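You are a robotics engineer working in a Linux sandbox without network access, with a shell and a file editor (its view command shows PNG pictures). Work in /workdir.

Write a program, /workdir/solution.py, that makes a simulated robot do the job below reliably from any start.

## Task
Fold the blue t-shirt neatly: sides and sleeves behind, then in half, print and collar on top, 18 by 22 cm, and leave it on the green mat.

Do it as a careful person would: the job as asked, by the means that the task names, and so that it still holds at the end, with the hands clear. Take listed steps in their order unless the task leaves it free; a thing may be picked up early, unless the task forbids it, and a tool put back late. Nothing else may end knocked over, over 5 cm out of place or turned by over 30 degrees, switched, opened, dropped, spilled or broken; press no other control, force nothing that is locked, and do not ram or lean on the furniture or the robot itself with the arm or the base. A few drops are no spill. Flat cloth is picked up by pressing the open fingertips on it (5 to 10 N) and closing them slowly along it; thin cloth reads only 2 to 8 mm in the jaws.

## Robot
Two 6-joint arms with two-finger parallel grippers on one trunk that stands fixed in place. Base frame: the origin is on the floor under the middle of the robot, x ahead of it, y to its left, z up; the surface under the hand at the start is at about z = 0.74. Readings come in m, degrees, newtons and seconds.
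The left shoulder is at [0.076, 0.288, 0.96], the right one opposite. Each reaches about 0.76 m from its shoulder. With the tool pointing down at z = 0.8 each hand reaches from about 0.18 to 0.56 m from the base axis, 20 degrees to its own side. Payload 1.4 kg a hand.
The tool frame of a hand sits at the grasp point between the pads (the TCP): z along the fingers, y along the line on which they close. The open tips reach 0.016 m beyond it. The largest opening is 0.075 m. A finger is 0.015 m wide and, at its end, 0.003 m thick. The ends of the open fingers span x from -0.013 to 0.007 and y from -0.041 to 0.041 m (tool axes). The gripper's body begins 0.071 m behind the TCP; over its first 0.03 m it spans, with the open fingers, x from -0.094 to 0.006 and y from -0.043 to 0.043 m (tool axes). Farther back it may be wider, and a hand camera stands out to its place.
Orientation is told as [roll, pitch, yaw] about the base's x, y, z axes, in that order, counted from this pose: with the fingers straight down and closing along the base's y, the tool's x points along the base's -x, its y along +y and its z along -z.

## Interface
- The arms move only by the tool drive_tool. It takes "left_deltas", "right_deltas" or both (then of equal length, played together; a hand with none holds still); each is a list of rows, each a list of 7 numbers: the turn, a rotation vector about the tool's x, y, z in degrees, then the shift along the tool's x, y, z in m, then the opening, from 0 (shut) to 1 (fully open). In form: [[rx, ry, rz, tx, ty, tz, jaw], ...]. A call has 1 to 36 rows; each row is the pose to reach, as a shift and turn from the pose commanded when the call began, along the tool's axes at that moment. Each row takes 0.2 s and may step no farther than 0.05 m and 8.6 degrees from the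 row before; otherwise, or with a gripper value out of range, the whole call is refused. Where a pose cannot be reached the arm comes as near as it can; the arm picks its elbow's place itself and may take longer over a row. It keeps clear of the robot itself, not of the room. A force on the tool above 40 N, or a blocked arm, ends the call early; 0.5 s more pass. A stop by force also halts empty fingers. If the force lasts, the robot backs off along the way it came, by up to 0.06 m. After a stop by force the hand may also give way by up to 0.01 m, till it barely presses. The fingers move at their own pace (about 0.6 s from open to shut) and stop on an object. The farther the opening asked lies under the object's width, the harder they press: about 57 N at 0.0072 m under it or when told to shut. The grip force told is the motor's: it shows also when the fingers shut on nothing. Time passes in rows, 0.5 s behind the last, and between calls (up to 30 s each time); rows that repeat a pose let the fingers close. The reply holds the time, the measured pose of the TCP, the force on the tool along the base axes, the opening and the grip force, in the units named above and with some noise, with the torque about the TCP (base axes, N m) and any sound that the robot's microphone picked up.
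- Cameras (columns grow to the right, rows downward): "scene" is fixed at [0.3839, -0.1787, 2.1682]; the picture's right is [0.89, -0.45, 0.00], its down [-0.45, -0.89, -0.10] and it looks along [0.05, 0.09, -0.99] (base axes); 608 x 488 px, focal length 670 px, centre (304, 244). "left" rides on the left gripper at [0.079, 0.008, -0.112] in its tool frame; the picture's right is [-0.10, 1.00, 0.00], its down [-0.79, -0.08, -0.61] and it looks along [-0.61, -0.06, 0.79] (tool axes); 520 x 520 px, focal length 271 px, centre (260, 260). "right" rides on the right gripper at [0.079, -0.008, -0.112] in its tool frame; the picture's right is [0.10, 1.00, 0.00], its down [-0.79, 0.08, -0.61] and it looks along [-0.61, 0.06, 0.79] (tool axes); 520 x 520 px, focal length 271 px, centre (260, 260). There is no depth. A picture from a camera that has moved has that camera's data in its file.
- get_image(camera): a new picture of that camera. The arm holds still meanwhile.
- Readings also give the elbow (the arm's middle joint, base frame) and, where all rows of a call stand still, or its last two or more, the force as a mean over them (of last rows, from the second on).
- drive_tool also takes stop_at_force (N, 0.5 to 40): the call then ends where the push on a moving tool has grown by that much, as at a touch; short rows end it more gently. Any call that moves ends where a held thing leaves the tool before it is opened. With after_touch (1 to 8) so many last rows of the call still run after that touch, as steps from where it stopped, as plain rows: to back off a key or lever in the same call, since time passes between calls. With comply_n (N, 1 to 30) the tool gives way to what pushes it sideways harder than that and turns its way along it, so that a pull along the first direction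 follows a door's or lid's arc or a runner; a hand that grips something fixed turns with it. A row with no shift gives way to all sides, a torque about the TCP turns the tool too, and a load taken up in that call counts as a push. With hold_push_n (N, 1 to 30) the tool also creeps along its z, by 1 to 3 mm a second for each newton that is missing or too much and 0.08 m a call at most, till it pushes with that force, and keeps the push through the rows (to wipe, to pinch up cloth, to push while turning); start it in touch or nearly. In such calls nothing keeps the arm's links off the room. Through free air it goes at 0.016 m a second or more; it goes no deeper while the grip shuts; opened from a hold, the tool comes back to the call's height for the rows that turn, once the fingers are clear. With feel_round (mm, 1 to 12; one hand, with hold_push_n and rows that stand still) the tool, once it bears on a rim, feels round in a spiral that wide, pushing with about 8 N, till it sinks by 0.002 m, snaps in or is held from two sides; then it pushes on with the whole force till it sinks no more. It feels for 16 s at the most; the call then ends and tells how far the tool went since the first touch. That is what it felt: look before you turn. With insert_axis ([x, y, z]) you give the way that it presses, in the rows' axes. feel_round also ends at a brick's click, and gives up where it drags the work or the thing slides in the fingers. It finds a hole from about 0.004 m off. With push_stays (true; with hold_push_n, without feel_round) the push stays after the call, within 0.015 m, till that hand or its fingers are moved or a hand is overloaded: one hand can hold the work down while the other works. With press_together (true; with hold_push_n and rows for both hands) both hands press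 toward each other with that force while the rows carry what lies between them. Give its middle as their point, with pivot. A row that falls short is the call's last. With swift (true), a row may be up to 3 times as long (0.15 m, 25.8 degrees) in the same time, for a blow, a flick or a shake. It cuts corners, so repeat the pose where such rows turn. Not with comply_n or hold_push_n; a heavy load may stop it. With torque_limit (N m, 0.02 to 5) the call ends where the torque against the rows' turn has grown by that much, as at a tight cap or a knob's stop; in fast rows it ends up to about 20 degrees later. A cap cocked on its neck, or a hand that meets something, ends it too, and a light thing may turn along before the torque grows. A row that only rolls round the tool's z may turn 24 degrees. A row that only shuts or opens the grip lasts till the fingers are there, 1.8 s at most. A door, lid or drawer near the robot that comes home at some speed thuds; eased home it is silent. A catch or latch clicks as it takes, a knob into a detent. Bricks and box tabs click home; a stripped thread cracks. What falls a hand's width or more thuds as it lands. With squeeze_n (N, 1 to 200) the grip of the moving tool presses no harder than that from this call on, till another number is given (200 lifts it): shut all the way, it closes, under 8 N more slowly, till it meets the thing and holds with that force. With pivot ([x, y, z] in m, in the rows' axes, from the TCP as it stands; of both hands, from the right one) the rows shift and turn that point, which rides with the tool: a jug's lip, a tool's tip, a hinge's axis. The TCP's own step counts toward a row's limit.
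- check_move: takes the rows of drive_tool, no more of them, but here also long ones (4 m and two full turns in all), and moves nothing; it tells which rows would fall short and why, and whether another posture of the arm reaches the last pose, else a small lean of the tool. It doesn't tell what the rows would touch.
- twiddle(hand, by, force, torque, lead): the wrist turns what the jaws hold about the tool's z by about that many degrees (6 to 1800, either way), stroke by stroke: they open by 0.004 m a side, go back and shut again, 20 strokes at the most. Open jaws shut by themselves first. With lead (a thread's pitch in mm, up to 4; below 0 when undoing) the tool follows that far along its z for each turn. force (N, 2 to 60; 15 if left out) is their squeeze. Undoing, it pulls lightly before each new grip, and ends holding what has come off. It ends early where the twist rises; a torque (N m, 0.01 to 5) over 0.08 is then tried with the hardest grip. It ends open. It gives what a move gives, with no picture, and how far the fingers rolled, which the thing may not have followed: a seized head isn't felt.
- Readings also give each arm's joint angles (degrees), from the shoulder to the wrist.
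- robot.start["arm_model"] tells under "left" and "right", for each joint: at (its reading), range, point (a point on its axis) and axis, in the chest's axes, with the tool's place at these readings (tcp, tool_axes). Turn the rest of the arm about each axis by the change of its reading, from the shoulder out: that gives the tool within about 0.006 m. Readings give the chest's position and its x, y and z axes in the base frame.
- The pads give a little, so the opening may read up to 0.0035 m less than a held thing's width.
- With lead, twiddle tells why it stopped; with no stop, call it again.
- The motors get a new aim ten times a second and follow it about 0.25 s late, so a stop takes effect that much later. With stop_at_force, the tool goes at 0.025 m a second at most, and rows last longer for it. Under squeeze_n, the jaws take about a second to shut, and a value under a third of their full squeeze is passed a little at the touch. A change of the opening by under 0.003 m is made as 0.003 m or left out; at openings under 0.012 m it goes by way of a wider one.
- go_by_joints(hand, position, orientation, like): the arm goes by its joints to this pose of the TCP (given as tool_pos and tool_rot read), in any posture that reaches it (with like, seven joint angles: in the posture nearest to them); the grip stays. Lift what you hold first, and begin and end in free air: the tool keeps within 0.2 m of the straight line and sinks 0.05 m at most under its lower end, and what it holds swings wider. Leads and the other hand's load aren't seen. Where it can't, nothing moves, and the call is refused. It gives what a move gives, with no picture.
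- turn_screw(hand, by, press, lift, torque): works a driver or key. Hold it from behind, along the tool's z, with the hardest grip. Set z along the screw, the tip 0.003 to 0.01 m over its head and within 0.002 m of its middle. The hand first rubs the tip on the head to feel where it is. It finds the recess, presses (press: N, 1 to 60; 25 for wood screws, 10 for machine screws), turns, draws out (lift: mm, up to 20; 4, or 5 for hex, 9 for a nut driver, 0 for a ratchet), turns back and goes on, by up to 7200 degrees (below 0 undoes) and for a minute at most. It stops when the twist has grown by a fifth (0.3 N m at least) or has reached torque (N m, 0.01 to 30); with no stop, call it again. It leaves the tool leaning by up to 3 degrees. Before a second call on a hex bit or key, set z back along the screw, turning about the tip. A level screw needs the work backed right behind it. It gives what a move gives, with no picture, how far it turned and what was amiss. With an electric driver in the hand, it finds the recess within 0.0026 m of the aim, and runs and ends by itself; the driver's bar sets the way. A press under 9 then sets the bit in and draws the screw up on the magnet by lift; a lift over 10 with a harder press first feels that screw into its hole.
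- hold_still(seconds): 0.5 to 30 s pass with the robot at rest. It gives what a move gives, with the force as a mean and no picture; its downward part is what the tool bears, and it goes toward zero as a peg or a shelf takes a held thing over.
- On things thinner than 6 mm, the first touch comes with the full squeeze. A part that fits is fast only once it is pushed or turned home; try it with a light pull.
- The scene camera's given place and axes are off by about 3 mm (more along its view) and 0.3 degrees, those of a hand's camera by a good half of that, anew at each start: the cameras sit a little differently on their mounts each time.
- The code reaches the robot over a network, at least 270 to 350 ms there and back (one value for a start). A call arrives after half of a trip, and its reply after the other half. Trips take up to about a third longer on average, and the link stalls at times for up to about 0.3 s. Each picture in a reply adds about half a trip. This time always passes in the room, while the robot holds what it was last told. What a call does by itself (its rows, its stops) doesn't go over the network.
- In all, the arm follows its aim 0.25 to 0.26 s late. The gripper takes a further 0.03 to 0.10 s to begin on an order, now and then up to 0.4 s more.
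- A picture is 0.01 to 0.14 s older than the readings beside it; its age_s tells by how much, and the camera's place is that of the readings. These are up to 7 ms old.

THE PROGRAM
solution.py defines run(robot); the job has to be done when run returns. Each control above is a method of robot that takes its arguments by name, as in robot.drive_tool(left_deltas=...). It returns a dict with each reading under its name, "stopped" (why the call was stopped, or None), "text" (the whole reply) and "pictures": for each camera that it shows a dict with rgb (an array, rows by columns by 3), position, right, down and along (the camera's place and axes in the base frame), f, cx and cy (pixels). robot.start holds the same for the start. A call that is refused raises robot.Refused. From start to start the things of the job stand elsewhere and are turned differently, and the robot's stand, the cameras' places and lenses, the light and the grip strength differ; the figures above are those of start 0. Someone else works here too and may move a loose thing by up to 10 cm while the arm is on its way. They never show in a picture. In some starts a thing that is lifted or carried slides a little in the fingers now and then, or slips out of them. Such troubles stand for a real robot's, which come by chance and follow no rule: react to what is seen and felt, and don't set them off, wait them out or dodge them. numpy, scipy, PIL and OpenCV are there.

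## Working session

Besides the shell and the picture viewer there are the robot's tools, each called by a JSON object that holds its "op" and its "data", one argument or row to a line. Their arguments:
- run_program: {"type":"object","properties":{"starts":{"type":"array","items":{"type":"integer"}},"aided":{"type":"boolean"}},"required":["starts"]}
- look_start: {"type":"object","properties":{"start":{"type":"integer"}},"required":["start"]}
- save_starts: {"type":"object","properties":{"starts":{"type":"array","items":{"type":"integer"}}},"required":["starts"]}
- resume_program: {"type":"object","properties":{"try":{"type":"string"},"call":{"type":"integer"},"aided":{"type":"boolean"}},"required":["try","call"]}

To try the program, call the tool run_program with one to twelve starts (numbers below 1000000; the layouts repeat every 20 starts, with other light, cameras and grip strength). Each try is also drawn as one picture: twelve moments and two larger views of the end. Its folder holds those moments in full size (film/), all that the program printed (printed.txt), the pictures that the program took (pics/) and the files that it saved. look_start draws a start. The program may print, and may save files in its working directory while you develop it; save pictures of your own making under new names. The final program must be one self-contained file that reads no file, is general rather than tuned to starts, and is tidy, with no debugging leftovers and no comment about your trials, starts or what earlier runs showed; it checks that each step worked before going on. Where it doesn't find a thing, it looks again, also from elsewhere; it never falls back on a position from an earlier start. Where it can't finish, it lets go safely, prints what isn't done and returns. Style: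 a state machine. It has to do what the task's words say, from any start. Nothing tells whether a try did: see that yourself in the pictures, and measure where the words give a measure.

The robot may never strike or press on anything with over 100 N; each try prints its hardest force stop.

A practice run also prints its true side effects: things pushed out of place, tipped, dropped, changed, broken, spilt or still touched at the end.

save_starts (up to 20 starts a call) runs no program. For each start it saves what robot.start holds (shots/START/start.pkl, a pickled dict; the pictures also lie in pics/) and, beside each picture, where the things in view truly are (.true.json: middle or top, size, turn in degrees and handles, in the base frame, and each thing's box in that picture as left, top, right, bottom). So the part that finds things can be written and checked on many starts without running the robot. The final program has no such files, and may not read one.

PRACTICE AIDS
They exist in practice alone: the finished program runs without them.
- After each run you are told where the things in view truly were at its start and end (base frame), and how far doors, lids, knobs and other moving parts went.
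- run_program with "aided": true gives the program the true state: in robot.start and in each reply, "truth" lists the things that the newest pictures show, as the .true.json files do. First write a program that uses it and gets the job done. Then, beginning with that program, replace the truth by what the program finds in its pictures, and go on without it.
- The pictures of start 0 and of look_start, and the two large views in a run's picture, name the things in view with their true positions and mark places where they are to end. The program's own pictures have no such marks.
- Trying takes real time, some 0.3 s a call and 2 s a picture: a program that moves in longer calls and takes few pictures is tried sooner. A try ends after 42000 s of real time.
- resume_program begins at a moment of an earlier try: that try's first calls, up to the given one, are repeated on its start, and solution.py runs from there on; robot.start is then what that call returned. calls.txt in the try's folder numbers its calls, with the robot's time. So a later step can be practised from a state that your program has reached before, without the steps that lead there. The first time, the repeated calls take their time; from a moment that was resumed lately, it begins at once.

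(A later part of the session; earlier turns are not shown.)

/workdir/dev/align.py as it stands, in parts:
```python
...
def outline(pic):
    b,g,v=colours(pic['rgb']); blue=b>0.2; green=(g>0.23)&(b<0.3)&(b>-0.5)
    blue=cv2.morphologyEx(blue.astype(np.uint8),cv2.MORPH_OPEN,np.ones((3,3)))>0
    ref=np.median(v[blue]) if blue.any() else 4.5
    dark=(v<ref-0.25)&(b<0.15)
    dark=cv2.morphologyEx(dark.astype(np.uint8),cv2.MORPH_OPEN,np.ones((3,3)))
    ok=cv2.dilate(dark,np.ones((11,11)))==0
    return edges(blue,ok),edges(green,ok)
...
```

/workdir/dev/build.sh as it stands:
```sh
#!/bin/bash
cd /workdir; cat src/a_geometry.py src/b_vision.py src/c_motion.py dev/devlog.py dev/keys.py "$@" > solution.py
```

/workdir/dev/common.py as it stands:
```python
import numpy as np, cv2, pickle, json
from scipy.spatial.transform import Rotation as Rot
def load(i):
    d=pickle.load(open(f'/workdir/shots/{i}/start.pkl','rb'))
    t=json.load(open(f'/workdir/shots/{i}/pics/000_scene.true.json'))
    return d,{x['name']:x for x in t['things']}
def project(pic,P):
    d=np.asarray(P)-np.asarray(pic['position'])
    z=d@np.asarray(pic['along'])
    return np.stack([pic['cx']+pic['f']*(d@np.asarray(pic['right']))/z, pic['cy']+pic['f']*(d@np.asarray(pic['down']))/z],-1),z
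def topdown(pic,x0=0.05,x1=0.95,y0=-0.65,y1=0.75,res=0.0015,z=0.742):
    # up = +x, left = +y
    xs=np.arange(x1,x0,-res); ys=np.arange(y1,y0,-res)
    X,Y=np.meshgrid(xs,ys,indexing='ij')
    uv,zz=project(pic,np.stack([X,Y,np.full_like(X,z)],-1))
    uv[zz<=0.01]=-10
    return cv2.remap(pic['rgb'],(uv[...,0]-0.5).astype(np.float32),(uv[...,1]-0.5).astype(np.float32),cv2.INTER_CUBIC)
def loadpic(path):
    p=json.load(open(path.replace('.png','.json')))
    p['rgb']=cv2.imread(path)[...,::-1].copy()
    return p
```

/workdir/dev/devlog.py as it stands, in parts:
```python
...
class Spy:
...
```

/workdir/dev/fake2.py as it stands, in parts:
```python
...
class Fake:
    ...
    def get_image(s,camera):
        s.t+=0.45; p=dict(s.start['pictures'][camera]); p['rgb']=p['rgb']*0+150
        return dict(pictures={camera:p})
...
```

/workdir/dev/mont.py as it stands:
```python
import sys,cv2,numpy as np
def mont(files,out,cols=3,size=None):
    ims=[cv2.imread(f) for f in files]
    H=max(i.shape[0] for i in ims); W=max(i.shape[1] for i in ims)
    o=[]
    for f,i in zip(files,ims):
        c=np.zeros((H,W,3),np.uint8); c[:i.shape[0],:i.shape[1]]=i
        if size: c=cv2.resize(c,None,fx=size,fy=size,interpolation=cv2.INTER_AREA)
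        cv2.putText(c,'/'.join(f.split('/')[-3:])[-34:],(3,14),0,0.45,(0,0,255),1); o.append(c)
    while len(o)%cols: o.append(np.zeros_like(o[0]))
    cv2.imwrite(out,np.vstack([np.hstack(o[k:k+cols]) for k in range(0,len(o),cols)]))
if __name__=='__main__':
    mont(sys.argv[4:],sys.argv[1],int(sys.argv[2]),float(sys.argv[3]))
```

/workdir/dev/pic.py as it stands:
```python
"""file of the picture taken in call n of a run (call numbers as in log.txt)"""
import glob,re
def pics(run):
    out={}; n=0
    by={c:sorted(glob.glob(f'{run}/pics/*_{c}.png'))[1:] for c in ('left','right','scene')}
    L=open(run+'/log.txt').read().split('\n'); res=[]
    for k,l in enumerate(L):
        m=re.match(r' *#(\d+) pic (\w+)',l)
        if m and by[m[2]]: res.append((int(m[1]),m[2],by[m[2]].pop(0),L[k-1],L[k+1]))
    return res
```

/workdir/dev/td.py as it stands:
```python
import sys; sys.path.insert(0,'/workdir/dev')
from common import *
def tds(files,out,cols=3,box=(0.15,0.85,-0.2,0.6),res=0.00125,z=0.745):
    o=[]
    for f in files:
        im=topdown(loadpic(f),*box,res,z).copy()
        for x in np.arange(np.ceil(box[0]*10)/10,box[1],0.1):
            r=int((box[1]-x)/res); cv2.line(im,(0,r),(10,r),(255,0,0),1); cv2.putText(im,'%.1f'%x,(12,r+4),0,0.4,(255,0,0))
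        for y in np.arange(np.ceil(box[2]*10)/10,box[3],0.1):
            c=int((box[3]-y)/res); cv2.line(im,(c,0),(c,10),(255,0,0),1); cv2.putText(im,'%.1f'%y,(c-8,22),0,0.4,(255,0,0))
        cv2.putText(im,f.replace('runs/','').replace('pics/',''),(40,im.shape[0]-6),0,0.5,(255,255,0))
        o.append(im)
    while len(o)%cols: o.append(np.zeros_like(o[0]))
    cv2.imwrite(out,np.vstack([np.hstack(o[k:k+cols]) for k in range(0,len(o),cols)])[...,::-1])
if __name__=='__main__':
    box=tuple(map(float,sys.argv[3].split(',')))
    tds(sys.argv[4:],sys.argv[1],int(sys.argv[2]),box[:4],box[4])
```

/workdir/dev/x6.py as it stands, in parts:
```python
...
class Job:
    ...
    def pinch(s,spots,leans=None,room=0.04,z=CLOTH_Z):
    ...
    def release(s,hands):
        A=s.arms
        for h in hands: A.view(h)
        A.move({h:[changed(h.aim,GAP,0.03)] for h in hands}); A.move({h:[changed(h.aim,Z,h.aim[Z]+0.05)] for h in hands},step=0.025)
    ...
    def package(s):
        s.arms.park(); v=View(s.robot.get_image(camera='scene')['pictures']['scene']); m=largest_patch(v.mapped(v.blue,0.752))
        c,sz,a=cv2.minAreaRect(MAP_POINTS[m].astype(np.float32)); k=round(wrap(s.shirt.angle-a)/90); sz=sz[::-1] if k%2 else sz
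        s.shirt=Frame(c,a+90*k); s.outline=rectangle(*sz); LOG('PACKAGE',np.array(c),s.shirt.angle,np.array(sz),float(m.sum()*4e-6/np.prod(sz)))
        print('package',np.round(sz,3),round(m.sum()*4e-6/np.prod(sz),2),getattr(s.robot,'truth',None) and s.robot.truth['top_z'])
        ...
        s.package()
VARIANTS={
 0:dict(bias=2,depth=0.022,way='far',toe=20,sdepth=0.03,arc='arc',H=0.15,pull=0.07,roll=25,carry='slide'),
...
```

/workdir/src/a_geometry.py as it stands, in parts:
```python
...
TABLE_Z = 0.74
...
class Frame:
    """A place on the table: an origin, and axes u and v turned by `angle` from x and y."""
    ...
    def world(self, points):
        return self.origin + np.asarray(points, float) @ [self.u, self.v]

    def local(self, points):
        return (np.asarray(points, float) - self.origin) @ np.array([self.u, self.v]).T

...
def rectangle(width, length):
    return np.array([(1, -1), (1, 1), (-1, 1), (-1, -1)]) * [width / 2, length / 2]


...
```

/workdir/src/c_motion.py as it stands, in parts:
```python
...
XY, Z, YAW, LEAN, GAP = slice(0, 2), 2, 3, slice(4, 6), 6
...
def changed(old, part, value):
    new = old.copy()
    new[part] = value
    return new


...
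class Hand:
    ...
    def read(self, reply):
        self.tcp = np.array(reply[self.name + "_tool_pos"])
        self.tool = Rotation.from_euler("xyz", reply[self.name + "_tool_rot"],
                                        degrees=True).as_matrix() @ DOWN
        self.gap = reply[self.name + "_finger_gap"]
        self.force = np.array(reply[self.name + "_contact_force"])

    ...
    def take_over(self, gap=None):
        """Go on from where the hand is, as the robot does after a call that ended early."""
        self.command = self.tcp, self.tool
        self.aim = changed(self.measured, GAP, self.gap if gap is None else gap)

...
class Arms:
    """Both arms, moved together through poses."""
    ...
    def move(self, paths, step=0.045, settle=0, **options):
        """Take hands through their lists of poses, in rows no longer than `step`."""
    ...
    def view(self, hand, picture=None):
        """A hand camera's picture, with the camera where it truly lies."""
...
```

View /workdir/runs/007_start7/film.png

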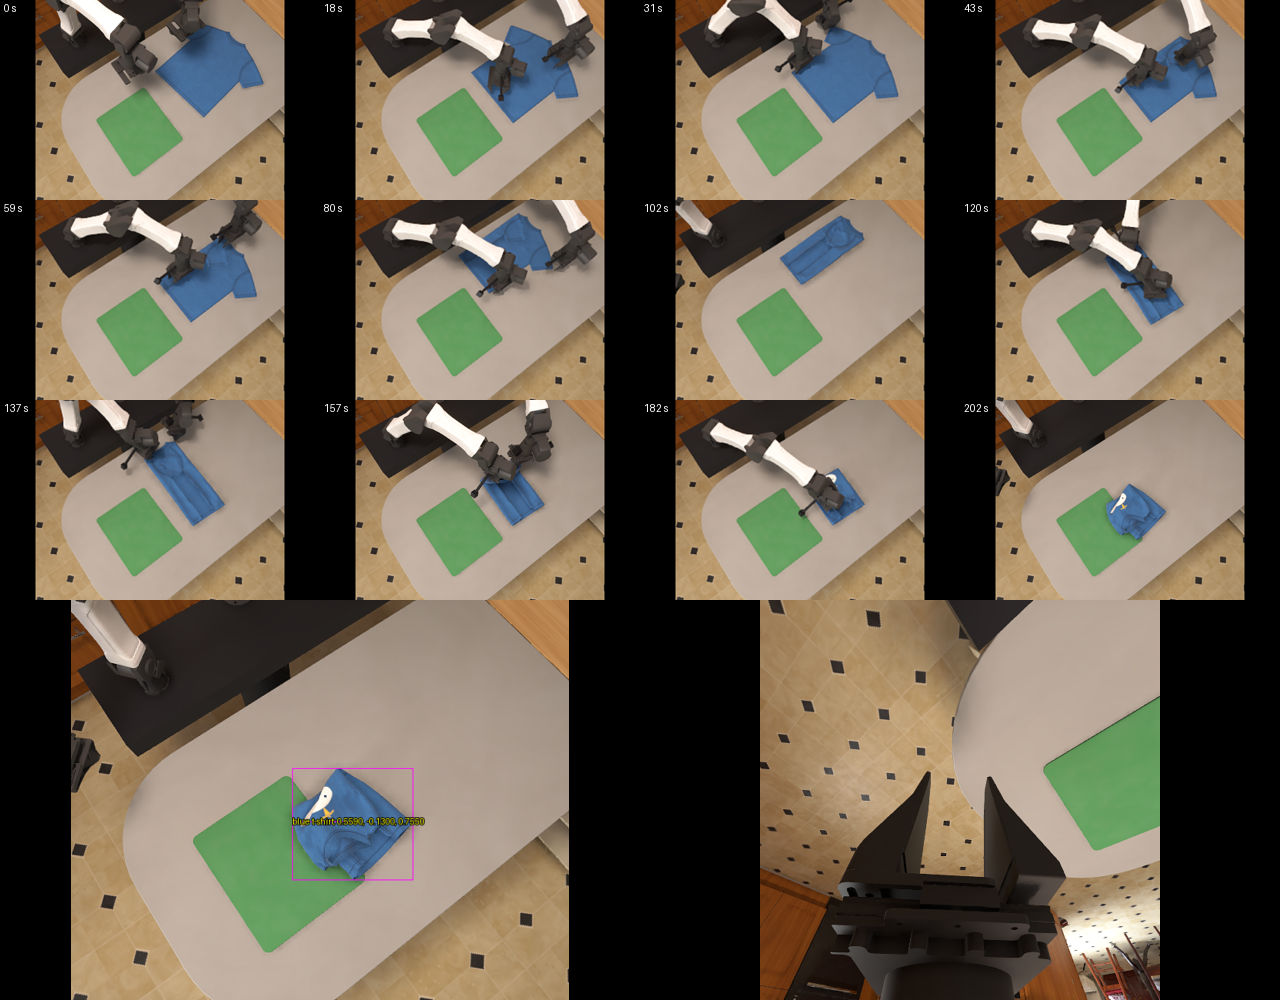

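```bash
cd /workdir; tail -60 dev/e4.py | cut -c1-250; for d in runs/005_*; do echo $d; cat $d/printed.txt | head -12 | cut -c1-200; done
```

```text
def run(robot):
    g=Rig(robot); A=arms(robot)
    key=round(truth(robot.start)['centre'][0]*1000)
    var={435:'ab',409:'ac',490:'b',503:'c',493:'d',479:'d'}[key]; print('VARIANT',var)
    f=tframe(robot.start,[0,1,2,3,4])
    if 'a' in var:
        pts={'left':f(0.09,0.34),'right':f(0.05,0.05)}
        r=slide(robot,g,A,pts,f.yaw,{'left':pts['left']+[0.065,-0.02],'right':pts['right']+[0.04,-0.02]})
        f=tframe(r,[0,1,2,3,4])
    r=grasp(robot,g,A,side_spec(f,-1))
    f=tframe(r,[0,3,4])
    goal=Frame([0.335,np.clip(f.o[1],-0.1,0.0)],np.radians(3))
    if 'd' in var:
        H=0.16
        P={'left':goal(-0.10,0.334,ZT+H+0.085),'right':goal(-0.10,0.018,ZT+H)}
        R=rpy_to_R([0,0,goal.yaw+90])
        paths={h:[(g.cmd[h][0]*[1,1,0]+[0,0,0.77],g.cmd[h][1],0),(P[h],R,0)] for h in HANDS}
        follow(g,paths,step=0.015,tag='liftdrag')
        r=pics(robot,'left','right','scene'); f=tframe(r,[0,3])
        follow(g,arc(g,A,f,-1,t0=0.5),step=0.015,tag='over')
    else:
        follow(g,arc(g,A,f,-1),tag='over',step=0.025)
    pics(robot,'left','right')
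    release(robot,g,A,HANDS)
    r=park(robot,g,A); f=tframe(r,[0,3,4])
    if 'b' in var:
        r=slide(robot,g,A,{'left':f(-0.05,0.36),'right':f(-0.05,0.05)},f.yaw,{'left':goal(-0.05,0.36),'right':goal(-0.05,0.05)},z0=0.002)
        r=park(robot,g,A); f=tframe(r,[0,3,4])
    if 'c' in var:
        grasp(robot,g,A,{'left':(f(-0.09,0.38),-f.u,f.yaw+90,0.024),'right':(f(-0.09,0.04),-f.u,f.yaw+90,0.024)})
        R=rpy_to_R([0,0,goal.yaw+90])
        follow(g,{h:[(g.cmd[h][0]*[1,1,0]+[0,0,0.766],g.cmd[h][1],0),(goal(-0.08,b,0.766),R,0)] for h,b in (('left',0.38),('right',0.04))},step=0.015,tag='drag')
        pics(robot,'left','right')
        release(robot,g,A,HANDS)
        r=park(robot,g,A); f=tframe(r,[0,3,4])
    r=grasp(robot,g,A,side_spec(f,1))
    f2=tframe(r,[0,3,4]); 
    follow(g,arc(g,A,f,1,lean=10),tag='over',step=0.025)
    pics(robot,'left','right')
    release(robot,g,A,HANDS)
    r=park(robot,g,A)
    n=np.array(truth(r)['neck'][:2]); f.o=f.o+n-f(0,0.4345)
    r=grasp(robot,g,A,{'left':(f(0,0.4345),f.v,f.yaw,0.026)})
    L=0.2; path=[]
    for t in np.arange(1,17)/16:
        th=np.pi*t; z=0.9*L*np.sin(th); z=z if t<0.5 else 0.04+(0.9*L-0.04)*np.sin(th)
        p=f(0,0.218+L*np.cos(th)*(1 if t<0.5 else 0.92),ZT+0.004+z)
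        path.append((p,A['left'].lean(p,tilt(f.v,30*t)@rpy_to_R([0,0,f.yaw])),0))
    follow(g,{'left':path[:8]},tag='half',step=0.03); pics(robot,'left','scene')
    follow(g,{'left':path[8:12]},tag='half',step=0.03); pics(robot,'left','scene')
    follow(g,{'left':path[12:]},tag='half',step=0.03); pics(robot,'left','scene')
    release(robot,g,A,['left'])
    park(robot,g,A)
runs/005_start0
VARIANT d
   FRAME [ 0.4318 -0.0108] -15.2
[travel] t=3.3 stopped=None pics=[]
   left: pos [0.2808 0.3794 0.7856] err [2.1 2.4 3.6] rot [0.0, -0.7, 74.3] cmdrot [ 0.   0.  74.8] F [-1.5, -1.7, 3.0] M [0.02, 0.1, -0.03] gap 0.0449 gf 0.0 q [-27.3, 15.8, 0.0, 136.0, 27.8, 90.5, 4
   right: pos [0.2811 0.0514 0.7855] err [3.8 1.5 3.5] rot [0.0, -1.0, 74.0] cmdrot [ 0.   0.  74.8] F [0.5, 0.0, 2.2] M [-0.03, 0.06, -0.02] gap 0.0449 gf 0.1 q [59.3, 50.2, 0.0, 77.4, 51.4, 89.8, -1
[press] t=5.1 stopped=None pics=[]
   left: pos [0.279  0.3773 0.7565] err [2.4 2.8 6.7] rot [-0.2, -0.6, 74.4] cmdrot [ 0.   0.  74.8] F [-1.0, 1.3, 8.0] M [0.04, -0.08, 0.0] gap 0.0449 gf 0.0 q [-27.2, 21.3, 0.0, 138.2, 19.9, 90.3, 4
   right: pos [0.2778 0.0505 0.7592] err [ 4.2  2.2 16.2] rot [-0.5, -0.9, 74.5] cmdrot [ 0.   0.  74.8] F [-2.1, -3.4, 7.4] M [0.03, -0.14, -0.09] gap 0.0449 gf 0.0 q [59.8, 52.5, 0.0, 79.9, 46.7, 90
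   TRUTH [[0.593, -0.054, 0.742], [0.271, 0.033, 0.743], [0.28, 0.389, 0.742], [0.766, 0.257, 0.742]] [0.546, 0.408, 0.742] 0.748 1.0
[close] t=8.3 stopped=None pics=[]
   left: pos [0.2931 0.368  0.756 ] err [-5.2 -0.6  6.2] rot [0.1, 0.8, 74.7] cmdrot [ 0.   0.  74.8] F [-4.4, 1.0, 6.0] M [-0.05, 0.01, -0.02] gap 0.0027 gf 57.2 q [-24.6, 23.6, 0.0, 135.0, 22.0, 89.
   right: pos [0.2933 0.0476 0.7596] err [-2.   5.2 16.6] rot [-0.5, -1.0, 74.9] cmdrot [ 0.   0.  74.8] F [-4.5, -3.2, 7.3] M [-0.09, -0.07, -0.02] gap 0.0023 gf 36.7 q [58.0, 53.5, 0.0, 77.8, 47.6, 
runs/005_start1
VARIANT c
   FRAME [ 0.5093 -0.0064] 1.6
[travel] t=4.2 stopped=None pics=[]
   left: pos [0.2537 0.3212 0.786 ] err [3.2 0.8 4. ] rot [-0.6, -0.2, 91.0] cmdrot [ 0.   0.  91.6] F [-0.2, -0.9, 2.6] M [-0.01, 0.02, -0.1] gap 0.0442 gf 0.0 q [-18.7, 5.0, 0.0, 150.0, 24.4, 90.0, 
   right: pos [0.3445 0.0083 0.7879] err [0.6 1.4 5.9] rot [-0.3, -0.5, 91.1] cmdrot [ 0.   0.  91.6] F [0.0, 0.7, 2.1] M [-0.02, 0.05, -0.08] gap 0.0443 gf 0.1 q [51.1, 49.2, 0.0, 78.9, 51.3, 89.9, -
[press] t=6.1 stopped=None pics=[]
   left: pos [0.2519 0.3199 0.7586] err [4.5 0.2 7.7] rot [-0.9, 0.3, 91.2] cmdrot [ 0.   0.  91.6] F [-1.0, -0.7, 10.8] M [0.06, -0.11, 0.02] gap 0.0441 gf 0.1 q [-18.9, 11.9, 0.0, 152.5, 14.9, 89.5,
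   right: pos [0.3455 0.0081 0.759 ] err [ 2.2  2.5 16.4] rot [-0.7, -0.5, 91.3] cmdrot [ 0.   0.  91.6] F [-0.2, 1.7, 6.5] M [0.01, -0.03, -0.03] gap 0.0442 gf 0.1 q [51.2, 52.2, 0.0, 80.6, 46.4, 90.
   TRUTH [[0.676, -0.002, 0.742], [0.344, -0.011, 0.743], [0.249, 0.332, 0.742], [0.752, 0.347, 0.742]] [0.497, 0.428, 0.742] 0.747 1.0
[close] t=9.5 stopped=None pics=[]
   left: pos [0.2682 0.3176 0.7578] err [-1.7 -2.7  6.9] rot [0.0, 1.7, 91.5] cmdrot [ 0.   0.  91.6] F [-5.0, 1.5, 11.3] M [0.0, -0.05, 0.0] gap 0.0023 gf 54.6 q [-17.8, 15.5, 0.0, 147.9, 17.1, 88.4,
   right: pos [0.3652 0.0087 0.7587] err [-0.6  2.5 16.1] rot [-0.7, -0.3, 91.4] cmdrot [ 0.   0.  91.6] F [-8.8, -7.2, 5.2] M [0.0, -0.14, -0.04] gap 0.0034 gf 54.9 q [49.3, 55.1, 0.0, 75.0, 49.1, 90
runs/005_start14
VARIANT ab
   FRAME [0.4324 0.0225] -0.7
[travel] t=2.9 stopped=None pics=[]
   left: pos [0.5289 0.3614 0.792 ] err [2.3 0.  7. ] rot [0.3, -12.5, -0.7] cmdrot [  0.  -12.   -0.7] F [6.8, -0.7, 0.4] M [0.03, 0.1, 0.02] gap 0.0529 gf 0.1 q [-7.2, 51.7, 0.0, 72.4, 43.4, 88.5, -
   right: pos [0.4841 0.0737 0.794 ] err [1.1 1.8 9. ] rot [0.7, -26.4, -0.7] cmdrot [ -0.  -26.   -0.7] F [0.1, 1.5, 2.6] M [-0.01, 0.08, 0.0] gap 0.0529 gf 0.1 q [43.7, 67.0, 0.0, 43.8, 49.2, 107.5,
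[press] t=5.4 stopped=None pics=[]
   left: pos [0.5309 0.3619 0.7598] err [ 4.3  0.5 18.8] rot [0.3, -12.9, -0.7] cmdrot [  0.  -12.   -0.7] F [-1.3, 0.1, 6.7] M [-0.12, 0.05, -0.01] gap 0.0529 gf 0.2 q [-7.3, 54.9, 0.0, 74.3, 38.0, 8
   right: pos [0.4896 0.0782 0.7617] err [ 6.6  6.3 25.8] rot [1.7, -27.6, -1.3] cmdrot [ -0.  -26.   -0.7] F [-3.2, -3.0, 6.0] M [-0.11, 0.08, 0.02] gap 0.052 gf 0.1 q [43.7, 69.8, 0.0, 46.1, 42.6, 1
   TRUTH [[0.602, 0.025, 0.742], [0.273, 0.022, 0.742], [0.185, 0.37, 0.743], [0.689, 0.366, 0.742]] [0.438, 0.457, 0.742] 0.748 1.0
[slide] t=8.5 stopped=None pics=[]
   left: pos [0.5961 0.3455 0.76  ] err [ 4.5  4.1 22.7] rot [0.1, -13.4, -1.0] cmdrot [  0.  -12.   -0.7] F [-15.4, 0.2, 7.4] M [-0.17, -0.04, -0.09] gap 0.0529 gf 0.0 q [-4.8, 74.7, 0.0, 34.9, 57.0,
   right: pos [0.5314 0.0652 0.7619] err [ 8.4 13.3 27.3] rot [2.7, -29.1, -2.0] cmdrot [ -0.  -26.   -0.7] F [-10.9, -8.2, 4.5] M [-0.04, -0.09, -0.1] gap 0.052 gf 0.1 q [39.9, 77.3, 0.0, 31.4, 47.0,
runs/005_start17
VARIANT ac
   FRAME [0.3789 0.1212] -7.4
UNREACHABLE [0.47497348 0.14432097 0.77      ] [ 0.          0.         -7.40204812]
[travel] t=3.5 stopped=None pics=[]
   left: pos [0.5171 0.4464 0.7918] err [ 5.1 -0.4  6.8] rot [0.7, -12.5, -7.4] cmdrot [ -0.  -12.   -7.4] F [-2.3, -1.0, 1.3] M [0.01, 0.04, 0.06] gap 0.0521 gf 0.0 q [-17.2, 53.3, 0.0, 69.4, 45.6, 8
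   right: pos [0.4327 0.1626 0.7988] err [-2.3 -1.7 13.8] rot [1.1, -39.4, -7.9] cmdrot [ -0.  -39.   -7.4] F [-0.4, -2.4, 0.1] M [0.01, 0.02, 0.03] gap 0.0521 gf 0.1 q [57.3, 81.3, 0.0, 16.9, 61.6, 1
   !! right hand out of reach, approached as far as the arm can: row 11 (row 11: the arm can't take that pose from this posture; short by 0.011 m and 1.0 degrees)
[press] t=5.6 stopped=None pics=[]
   left: pos [0.516  0.4466 0.759 ] err [ 4.  -0.2 18.2] rot [0.7, -12.6, -7.4] cmdrot [ -0.  -12.   -7.4] F [3.0, 0.3, 6.4] M [-0.14, 0.1, 0.04] gap 0.0521 gf 0.0 q [-17.3, 56.2, 0.0, 71.9, 40.2, 85.
   right: pos [0.4375 0.1687 0.7625] err [ 2.5  4.4 29.4] rot [3.3, -40.4, -9.5] cmdrot [ -0.  -39.   -7.4] F [-2.1, -3.5, 2.8] M [-0.08, 0.1, 0.0] gap 0.0521 gf 0.0 q [57.3, 81.3, 0.0, 25.5, 51.2, 12
   TRUTH [[0.544, 0.102, 0.742], [0.216, 0.142, 0.742], [0.173, 0.497, 0.743], [0.674, 0.432, 0.742]] [0.435, 0.552, 0.742] 0.75 1.0
[slide] t=8.8 stopped=None pics=[]
runs/005_start3
VARIANT b
   FRAME [ 0.4261 -0.015 ] -15.9
[travel] t=3.3 stopped=None pics=[]
   left: pos [0.2799 0.3752 0.7875] err [2.  0.6 5.5] rot [-0.3, -0.4, 73.5] cmdrot [ 0.   0.  74.1] F [0.3, 0.6, 1.4] M [0.04, 0.05, -0.09] gap 0.0448 gf 0.1 q [-26.7, 15.1, 0.0, 136.4, 28.0, 90.1, 4
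   right: pos [0.2732 0.048  0.7894] err [0.8 0.4 7.4] rot [0.0, -0.6, 73.4] cmdrot [ 0.   0.  74.1] F [3.8, 4.7, 0.5] M [-0.05, 0.06, 0.0] gap 0.0448 gf 0.0 q [59.9, 48.7, 0.0, 79.4, 51.3, 89.8, -13.
[press] t=5.1 stopped=None pics=[]
   left: pos [0.2786 0.3738 0.7581] err [ 2.7 -0.3  8.2] rot [-0.3, -0.3, 73.6] cmdrot [ 0.   0.  74.1] F [-1.5, -0.2, 8.4] M [0.09, -0.24, 0.02] gap 0.0448 gf 0.0 q [-26.7, 20.9, 0.0, 138.4, 20.2, 90
   right: pos [0.2744 0.0502 0.76  ] err [ 2.9  3.  16.9] rot [-0.2, -0.7, 73.5] cmdrot [ 0.   0.  74.1] F [-1.4, -0.7, 7.1] M [0.02, -0.11, -0.02] gap 0.0448 gf 0.0 q [60.0, 52.3, 0.0, 80.1, 46.9, 90
   TRUTH [[0.586, -0.061, 0.742], [0.267, 0.031, 0.742], [0.279, 0.387, 0.742], [0.764, 0.249, 0.743]] [0.545, 0.403, 0.742] 0.748 1.0
[close] t=8.4 stopped=None pics=[]
   left: pos [0.294  0.3674 0.7578] err [-3.5 -0.5  7.9] rot [-0.1, 0.6, 73.9] cmdrot [ 0.   0.  74.1] F [-3.9, 0.8, 9.8] M [-0.03, -0.09, -0.01] gap 0.0023 gf 53.8 q [-24.3, 23.2, 0.0, 135.0, 22.2, 8
   right: pos [0.2891 0.0451 0.7597] err [-4.1  4.1 16.6] rot [-0.2, -0.6, 73.9] cmdrot [ 0.   0.  74.1] F [-4.1, -2.4, 7.6] M [-0.03, -0.07, -0.04] gap 0.003 gf 5.6 q [58.1, 53.0, 0.0, 78.8, 47.6, 90
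runs/005_start6
VARIANT d
   FRAME [0.4524 0.0408] -6.6
[travel] t=3.5 stopped=None pics=[]
   left: pos [0.2435 0.4031 0.7844] err [0.8 2.  2.4] rot [-0.1, -0.7, 83.0] cmdrot [ 0.   0.  83.4] F [1.3, -0.3, 1.6] M [0.02, 0.04, -0.04] gap 0.045 gf 0.1 q [-37.6, 11.8, 0.0, 141.8, 25.8, 90.4, 4
   right: pos [0.2926 0.0814 0.792 ] err [ 2.   3.9 10. ] rot [-0.2, -1.0, 82.9] cmdrot [ 0.   0.  83.4] F [1.7, 2.9, 1.3] M [-0.01, 0.06, -0.06] gap 0.045 gf 0.1 q [60.7, 56.9, 0.0, 63.3, 58.8, 89.8,
[press] t=5.4 stopped=None pics=[]
   left: pos [0.2427 0.4028 0.7567] err [0.7 3.7 6.3] rot [0.0, -0.6, 83.1] cmdrot [ 0.   0.  83.4] F [0.4, 1.2, 9.0] M [0.13, 0.11, -0.04] gap 0.0451 gf 0.1 q [-37.6, 18.1, 0.0, 143.4, 18.0, 90.4, 45
   right: pos [0.2915 0.0786 0.7599] err [ 3.   5.  18.4] rot [-0.3, -1.0, 83.0] cmdrot [ 0.   0.  83.4] F [2.3, 4.4, 6.0] M [-0.05, -0.08, 0.03] gap 0.0449 gf 0.0 q [60.7, 58.9, 0.0, 67.1, 52.9, 89.9
   TRUTH [[0.618, 0.022, 0.742], [0.287, 0.06, 0.743], [0.241, 0.414, 0.741], [0.743, 0.356, 0.742]] [0.502, 0.472, 0.742] 0.747 1.0
[close] t=8.6 stopped=None pics=[]
   left: pos [0.2636 0.3964 0.7567] err [-0.7 -0.2  6.3] rot [-0.8, 0.4, 83.4] cmdrot [ 0.   0.  83.4] F [-4.7, 1.0, 7.7] M [0.0, -0.12, -0.02] gap 0.0022 gf 51.5 q [-34.4, 20.3, 0.0, 140.2, 19.2, 89.
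   right: pos [0.3079 0.0765 0.7601] err [-3.   5.4 18.6] rot [-0.6, -1.0, 83.5] cmdrot [ 0.   0.  83.4] F [-4.9, -5.4, 5.9] M [0.03, -0.08, -0.06] gap 0.0026 gf 57.1 q [59.0, 60.5, 0.0, 63.9, 54.5, 9
```

```bash
cd /workdir; python3 - <<'E'
import sys; sys.path.insert(0,'dev')
from pic import pics
from td import tds
import glob
fs=[]
for r in sorted(glob.glob('runs/00[3-6]_*')):
    f=sorted(glob.glob(r+'/pics/*_scene.png'))[-1]; fs.append(f)
tds(fs,'/tmp/ends.png',7,(0.15,0.8,-0.55,0.5),0.004)
print(len(fs))
E
```

```text
21
```

View /tmp/ends.png

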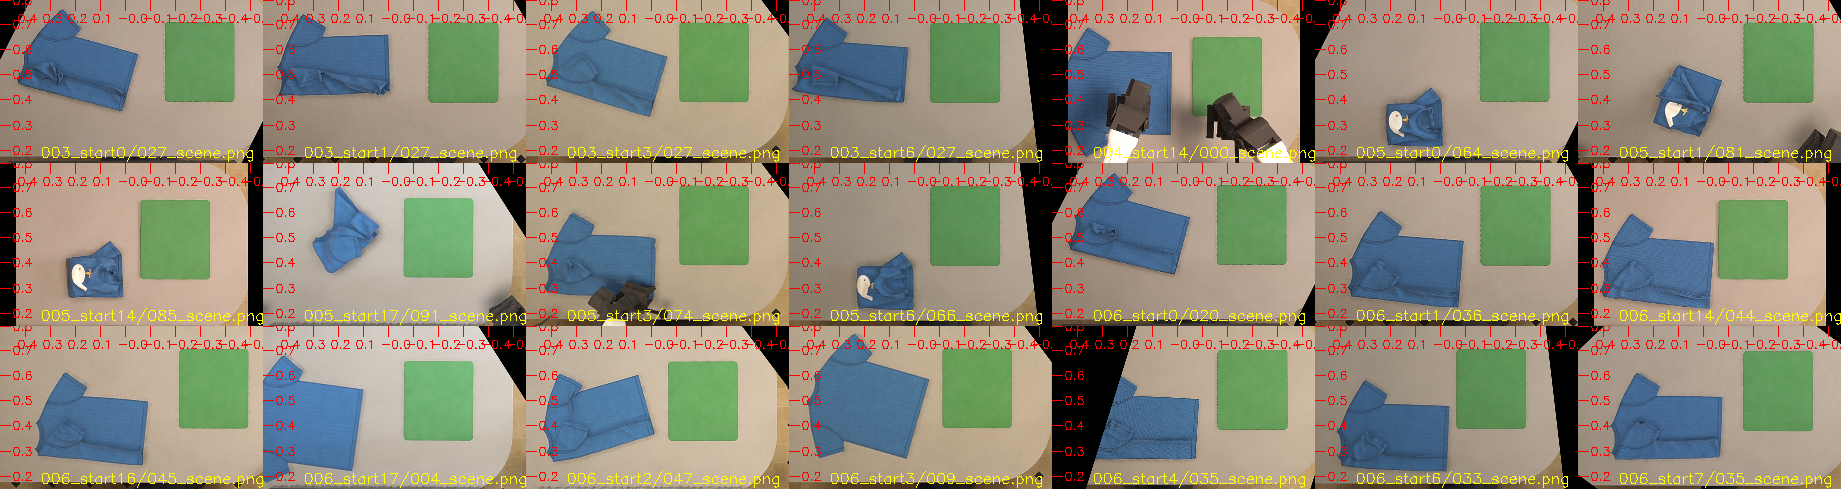

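```bash
cd /workdir; python3 - <<'E'
import sys; sys.path.insert(0,'dev')
from td import tds
from pic import pics
import glob
fs=['runs/005_start0/pics/064_scene.png','runs/005_start14/pics/085_scene.png','runs/005_start6/pics/066_scene.png','runs/005_start1/pics/081_scene.png']
tds(fs,'/tmp/a.png',4,(0.2,0.58,-0.1,0.28),0.001)
p=pics('runs/007_start7')
print([(c,f) for c,cam,f,_,_ in p if c>65])
f=[f for c,cam,f,_,_ in p if c in(88,)]
tds(f,'/tmp/b.png',1,(0.38,0.76,-0.18,0.2),0.001)
from mont import mont
mont([f for c,cam,f,_,_ in p if c in(75,76,80,81,83,84)],'/tmp/c.png',3,0.9)
import cv2,numpy as np
a=cv2.imread('/tmp/a.png');b=cv2.imread('/tmp/b.png');cv2.imwrite('/tmp/a.png',np.hstack([a,cv2.resize(b,(a.shape[0],a.shape[0]))]))
E
```

```text
[(66, 'runs/007_start7/pics/083_scene.png'), (68, 'runs/007_start7/pics/085_left.png'), (69, 'runs/007_start7/pics/086_right.png'), (72, 'runs/007_start7/pics/090_left.png'), (73, 'runs/007_start7/pics/091_right.png'), (75, 'runs/007_start7/pics/094_left.png'), (76, 'runs/007_start7/pics/095_right.png'), (79, 'runs/007_start7/pics/098_scene.png'), (80, 'runs/007_start7/pics/099_left.png'), (81, 'runs/007_start7/pics/100_right.png'), (83, 'runs/007_start7/pics/102_left.png'), (84, 'runs/007_start7/pics/103_right.png'), (88, 'runs/007_start7/pics/108_scene.png'), (95, 'runs/007_start7/pics/117_right.png'), (98, 'runs/007_start7/pics/120_scene.png')]
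```

View /tmp/a.png

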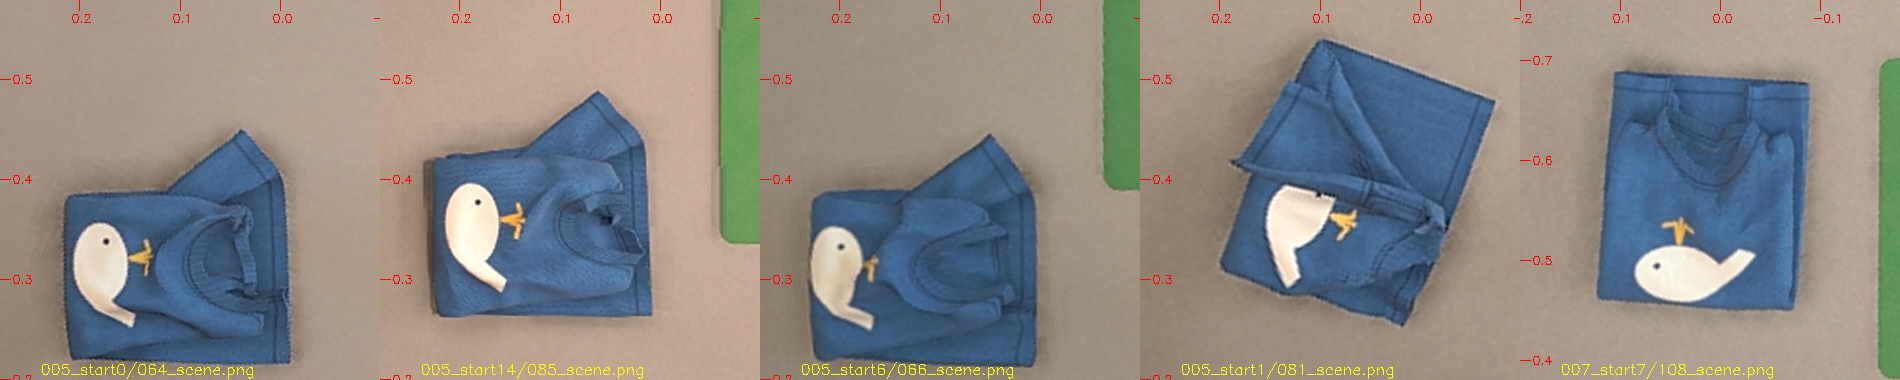

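View /tmp/c.png

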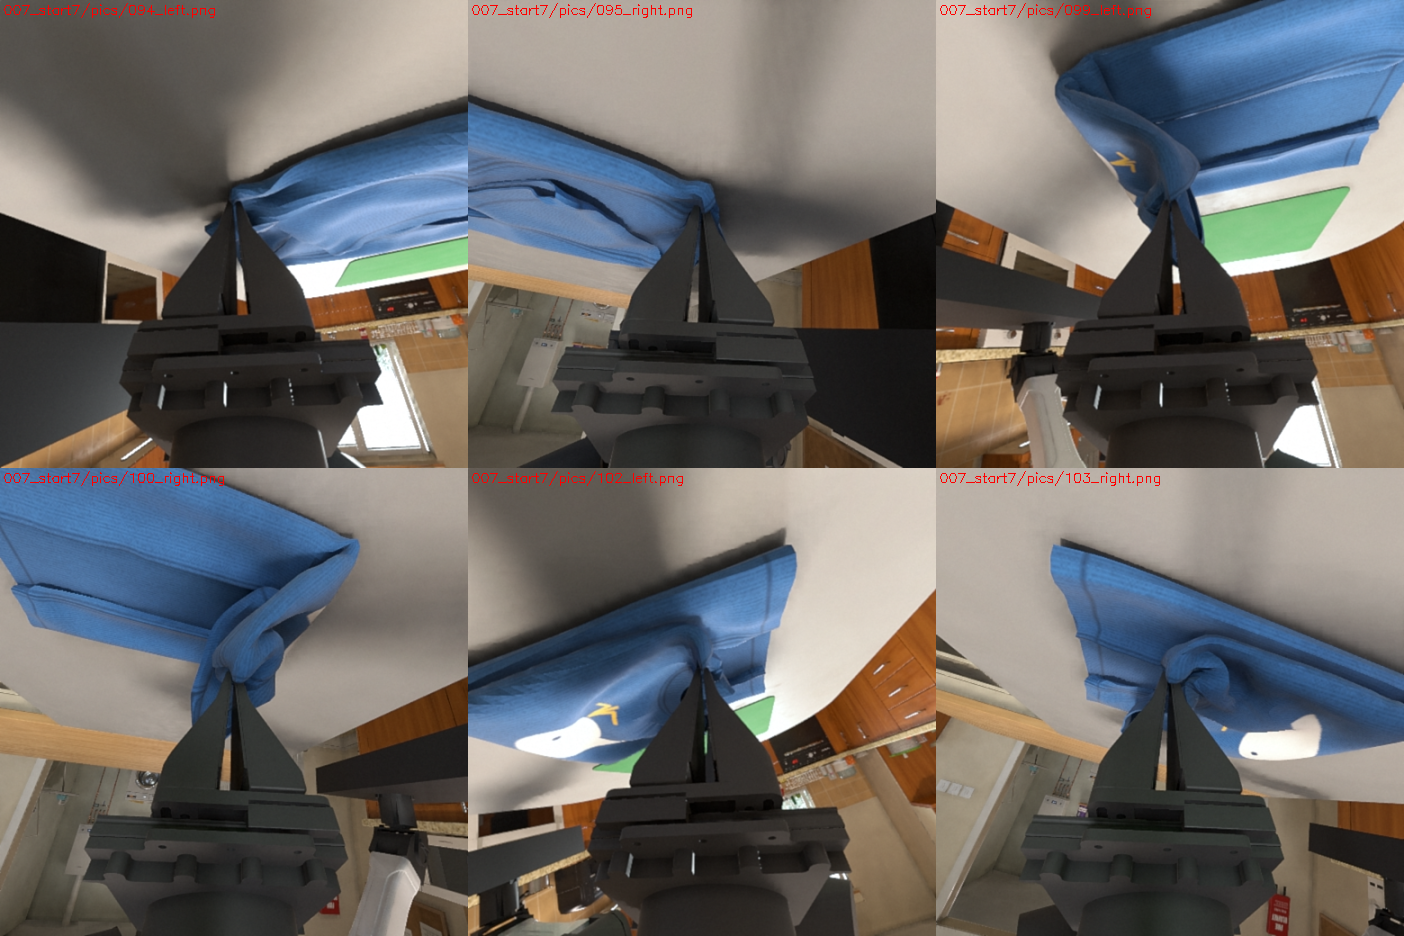

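```bash
cd /workdir; sed -n '1,3p;84,92p' runs/007_start7/calls.txt | cut -c1-200; head -3 runs/007_start7/log.txt; python3 - <<'E'
import pickle,json
s=pickle.load(open('shots/7/start.pkl','rb'))
print(s.keys()); print(json.dumps(s['arm_model'])[:1500])
for k in range(20):
    t=json.load(open(f'shots/{k}/pics/000_scene.true.json'))['things']
    m=[x for x in t if 'mat' in x['name']][0]; h=[x for x in t if 'shirt' in x['name']][0]
    import numpy as np
    c=np.array(h['own_corners']); hem=(c[0]+c[1])/2; d=np.array(h['neck'])-hem
    print(k,m['top'],m['yaw'],'hem',hem[:2].round(3),round(np.degrees(np.arctan2(d[1],d[0]))-90))
E
```

```text
1 6.2 s drive_tool
2 8.4 s drive_tool
3 10.2 s drive_tool
84 162.2 s get_image
85 163.8 s drive_tool
86 165.6 s drive_tool
87 171.8 s drive_tool
88 172.2 s get_image
89 177.8 s drive_tool
90 180.0 s drive_tool
91 181.8 s drive_tool
92 188.9 s drive_tool
cal True [-0.525,0.593,0.191]
cal True [1.826,1.715,0.944]
SLIDE [0.527,0.296,0.743,97.604,-0.,0.,0.05] [0.555,0.25,0.743,90.,0.,0.,0.05] [0.526,-0.001,0.743,142.604,4.767,-3.644,0.05] [0.515,-0.045,0.743,135.,4.243,-4.243,0.05]
dict_keys(['stopped', 'text', 'time_s', 'left_tool_pos', 'left_tool_rot', 'left_contact_force', 'left_moment', 'left_finger_gap', 'left_gripper_force', 'left_joint angles', 'left_elbow', 'right_tool_pos', 'right_tool_rot', 'right_contact_force', 'right_moment', 'right_finger_gap', 'right_gripper_force', 'right_joint angles', 'right_elbow', 'chest position', 'chest axes', 'pictures', 'arm_model'])
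{"left": {"at": [35.56, 24.1, 0.0, 81.4, 74.27, 90.44, 35.53], "range": [[-148.0, 173.0], [-88.0, 118.0], [0.0, 0.0], [2.0, 175.0], [-88.0, 88.0], [2.0, 178.0], [-118.0, 118.0]], "point": [[0.06, 0.3, -0.0409], [0.0763, 0.2883, 0.0], [0.0763, 0.2883, 0.0], [0.1639, 0.2257, 0.241], [0.369, 0.079, 0.2334], [0.4014, 0.0559, 0.1595], [0.3696, 0.079, 0.1241]], "axis": [[0.0, 0.0, -1.0], [0.5815, 0.8135, 0.0], [0.0, 0.0, 0.0], [0.5815, 0.8135, 0.0], [0.5815, 0.8135, 0.0], [0.8135, -0.5815, 0.0041], [-0.0078, -0.0039, 1.0]], "slides": [false, false, false, false, false, false, false], "tcp": [0.3266, 0.0796, -0.0073], "tool_axes": [[-1.0, 0.0004, -0.0078], [0.0004, 1.0, 0.0039], [0.0078, 0.0039, -1.0]]}, "right": {"at": [18.22, 16.53, 0.0, 91.74, 71.46, 89.49, 18.22], "range": [[-148.0, 173.0], [-88.0, 118.0], [0.0, 0.0], [2.0, 175.0], [-88.0, 88.0], [2.0, 178.0], [-118.0, 118.0]], "point": [[0.06, -0.3, -0.0409], [0.079, -0.2937, 0.0], [0.079, -0.2937, 0.0], [0.1503, -0.2702, 0.2531], [0.3892, -0.1916, 0.2333], [0.4271, -0.1792, 0.1595], [0.3896, -0.1912, 0.124]], "axis": [[0.0, 0.0, 1.0], [-0.3126, 0.9499, 0.0], [0.0, 0.0, 0.0], [-0.3126, 0.9499, 0.0], [-0.3126, 0.9499, 0.0], [-0.9499, -0.3126, -0.0048], [0.0017, 0.0099, -1.0]], "slides": [false, false, false, false, false, false, false], "tcp": [0.3458, -0.1899, -0.0071], "tool_axes": [[-1.0, 0.0, -0.0017], [-0.0001, 1.0, 0.0099], [0.0017, 0.0099, -1.0]]}}
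0 [0.55, -0.302, 0.743] -90.0 hem [ 0.432 -0.01 ] -15
1 [0.55, -0.302, 0.743] -90.0 hem [ 0.51  -0.006] 2
2 [0.5, -0.202, 0.743] -90.0 hem [0.391 0.052] -8
3 [0.55, -0.252, 0.743] -90.0 hem [ 0.426 -0.015] -16
4 [0.55, -0.302, 0.743] -90.0 hem [ 0.438 -0.088] -8
5 [0.5, -0.202, 0.743] -90.0 hem [0.49 0.09] 11
6 [0.55, -0.202, 0.743] -90.0 hem [0.452 0.041] -7
7 [0.55, -0.302, 0.743] -90.0 hem [ 0.52  -0.046] 8
8 [0.55, -0.202, 0.743] -90.0 hem [0.445 0.096] -16
9 [0.55, -0.302, 0.743] -90.0 hem [ 0.464 -0.063] -4
10 [0.55, -0.202, 0.743] -90.0 hem [0.512 0.058] 7
11 [0.55, -0.302, 0.743] -90.0 hem [ 0.554 -0.039] 9
12 [0.5, -0.252, 0.743] -90.0 hem [0.428 0.057] -6
13 [0.5, -0.202, 0.743] -90.0 hem [0.447 0.096] 3
14 [0.5, -0.202, 0.743] -90.0 hem [0.432 0.022] -1
15 [0.5, -0.202, 0.743] -90.0 hem [0.39 0.12] -18
16 [0.55, -0.352, 0.743] -90.0 hem [ 0.482 -0.082] 5
17 [0.5, -0.202, 0.743] -90.0 hem [0.379 0.122] -7
18 [0.5, -0.202, 0.743] -90.0 hem [0.376 0.047] -18
19 [0.55, -0.352, 0.743] -90.0 hem [ 0.44 -0.13] 0
```

```bash
cd /workdir; python3 - <<'E'
import pickle
s=pickle.load(open('shots/7/start.pkl','rb'))
open('dev/model7.py','w').write('MODEL='+repr(s['arm_model'])+'\n')
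src=open('dev/x6.py').read()
open('dev/x6lib.py','w').write(src[:src.index('VARIANTS={')])
E
cat > dev/r1.py <<'E'
def resumed(robot,P):
    robot.start=dict(robot.start); robot.start.setdefault('arm_model',MODEL)
    s=Job.__new__(Job); s.robot=robot; s.P=P; s.arms=A=Arms(robot); s.L,s.R=A.hands
    for h,e in zip(A.hands,([-0.525,0.593,0.191],[1.826,1.715,0.944])): h.wrist_error=np.radians(e); h.take_over()
    s.mat=Frame((0.55,-0.302),0); s.mat_outline=s.mat.world(rectangle(0.32,0.28)); s.shirt=Frame((0.686,0.01),87.7)
    return s
def drag(s):
    f=s.shirt; R,A,P=s.R,s.arms,s.P
    e=np.array([-abs(s.outline[0,0])+0.004,P['along']]); spots={R:(e,180,P['pdepth'])}
    s.pinch(spots,z=0.748); p=s.held[R]; goal=Frame(s.mat.origin,90); q=changed(p,XY,goal.world(f.local(p[XY]))); q[YAW]+=goal.angle-f.angle; z=TABLE_Z+P['lift']
    A.move({R:[changed(changed(p,XY,p[XY]*0.95+q[XY]*0.05),Z,z),changed(p*0.5+q*0.5,Z,z)]},step=0.015); A.view(R); s.robot.get_image(camera='scene')
    A.move({R:[changed(p*0.1+q*0.9,Z,z),changed(q,Z,TABLE_Z+0.015)]},step=0.015,settle=1); s.release(spots)
    s.package()
def run(robot):
    s=resumed(Spy(robot),dict(bias=3,push=6,pdepth=0.03,along=0.0,lift=0.04))
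    s.package(); drag(s)
E
dev/build.sh dev/model7.py dev/x6lib.py dev/r1.py
```

```text
(no output)
```

{"op": "resume_program", "data": {
  "try": "007_start7",
  "call": 87,
  "aided": true
}}

```text
start 7: the program ran to its end; ended at 207 s after 18 calls; force stops 0; side effects: none; picture: runs/008_start7/film.png
truly, at the start (base frame, m): green mat top [0.55, -0.302, 0.743], turned -90.0 degrees; blue t-shirt middle [0.487, 0.184, 0.742], its own corners (two of the hem, then the upper outer ends) [[0.685, -0.022, 0.742], [0.355, -0.069, 0.742], [0.221, 0.262, 0.743], [0.721, 0.333, 0.743]], the middle of its top edge [0.459, 0.385, 0.742], 100% lying open
truly, at the end (base frame, m): green mat top [0.55, -0.302, 0.743], turned -90.0 degrees; blue t-shirt middle [0.601, -0.243, 0.755], its own corners (two of the hem, then the upper outer ends) [[0.731, -0.221, 0.756], [0.704, -0.292, 0.76], [0.625, -0.211, 0.757], [0.571, -0.27, 0.748]], the middle of its top edge [0.691, -0.268, 0.755], 29% lying open
package [0.198 0.229] 0.86 0.781
gaps [0.0078] [0.044]
package [0.208 0.222] 0.83 0.78
```

```bash
cd /workdir; cat runs/008_start7/log.txt | cut -c1-240; python3 - <<'E'
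import sys; sys.path.insert(0,'dev')
from td import tds
from mont import mont
import glob
fs=sorted(glob.glob('runs/008_start7/pics/*_scene.png')); print(fs)
tds(fs[-3:],'/tmp/a.png',3,(0.35,0.8,-0.47,0.15),0.0012)
mont(sorted(glob.glob('runs/008_start7/pics/*_right.png'))[-5:],'/tmp/c.png',5,0.6)
import cv2,numpy as np
a=cv2.imread('/tmp/a.png');c=cv2.imread('/tmp/c.png');c=cv2.resize(c,(a.shape[1],c.shape[0]*a.shape[1]//c.shape[1]));cv2.imwrite('/tmp/a.png',np.vstack([a,c]))
E
```

```text
   #1 pic scene [[[0.69,0.041,0.756],[0.684,-0.035,0.755],[0.573,0.056,0.754],[0.531,-0.023,0.745]],[0.643,-0.001,0.746],0.781,0.3]
PACKAGE [0.57,0.013] 86.1 [0.198,0.229] 0.8583
PINCH [0.564,-0.073,0.743,-3.9,18.162,1.769,0.043]
   #2 t=176.6 rows=17 r:[0.5593,-0.0734,0.7997][6.4,-19.3,-4.2] F[0.8,1.2,2.2] g0.0419 
   #3 pic right
  seen right [0.,-0.054] 176 0.483
   #4 t=180.0 rows=10 r:[0.6184,-0.0679,0.7645][8.9,-26.4,-4.5] F[9.1,4.6,6.1] g0.0419 
   #5 t=181.9 rows=5 r:[0.6231,-0.0653,0.7649][9.3,-27.2,-4.6] F[5.4,3.1,6.8] g0.0419 
   #6 pic right
  seen right [-0.001,-0.047] 178 0.3034
  pressed right z 0.752 dF [4.6,1.9,4.6] depth 0.04433 along -0.03373 lean [26.547,5.145] want [18.162,1.769]
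   #7 t=190.0 rows=7 r:[0.6332,-0.0564,0.7678][11.7,-28.9,-5.1] F[-6.3,-1.8,9.4] g0.0078 
  closed right 0.0078 [0.643,-0.055,0.755,-3.454,28.379,7.291,0.008]
   #8 pic right
   #9 t=192.1 rows=4 r:[0.6441,-0.05,0.7717][12.9,-32.0,-5.8] F[4.4,1.4,3.3] g0.0076 
  risen [0.655,-0.048,0.76] 0.0076
   #10 t=195.3 rows=12 r:[0.6356,-0.2043,0.7788][6.4,-22.6,-2.2] F[2.1,1.2,1.0] g0.0074 
   #11 pic right
   #12 pic scene [[[0.731,-0.099,0.755],[0.708,-0.161,0.765],[0.621,-0.083,0.754],[0.572,-0.152,0.745]],[0.687,-0.14,0.748],0.785,0.28]
   #13 t=199.7 rows=13 r:[0.629,-0.3366,0.7699][7.1,-21.5,0.8] F[-11.6,5.7,6.9] g0.0078 
   #14 pic right
   #15 t=201.5 rows=1 r:[0.6301,-0.3559,0.7698][4.9,-21.9,0.2] F[-2.2,1.5,4.8] g0.0299 
   #16 t=202.9 rows=3 r:[0.6246,-0.3601,0.801][3.8,-20.4,0.4] F[-5.9,2.4,0.4] g0.0299 
   #17 t=206.5 rows=14 r:[0.2032,-0.5263,0.9532][1.3,-2.1,-44.1] F[-2.0,5.4,-3.2] g0.0389 
   #18 pic scene [[[0.731,-0.221,0.756],[0.704,-0.292,0.76],[0.625,-0.211,0.757],[0.571,-0.27,0.748]],[0.691,-0.268,0.755],0.78,0.29]
PACKAGE [0.607,-0.24] 79.22 [0.208,0.222] 0.8264
['runs/008_start7/pics/111_scene.png', 'runs/008_start7/pics/124_scene.png', 'runs/008_start7/pics/131_scene.png']
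```

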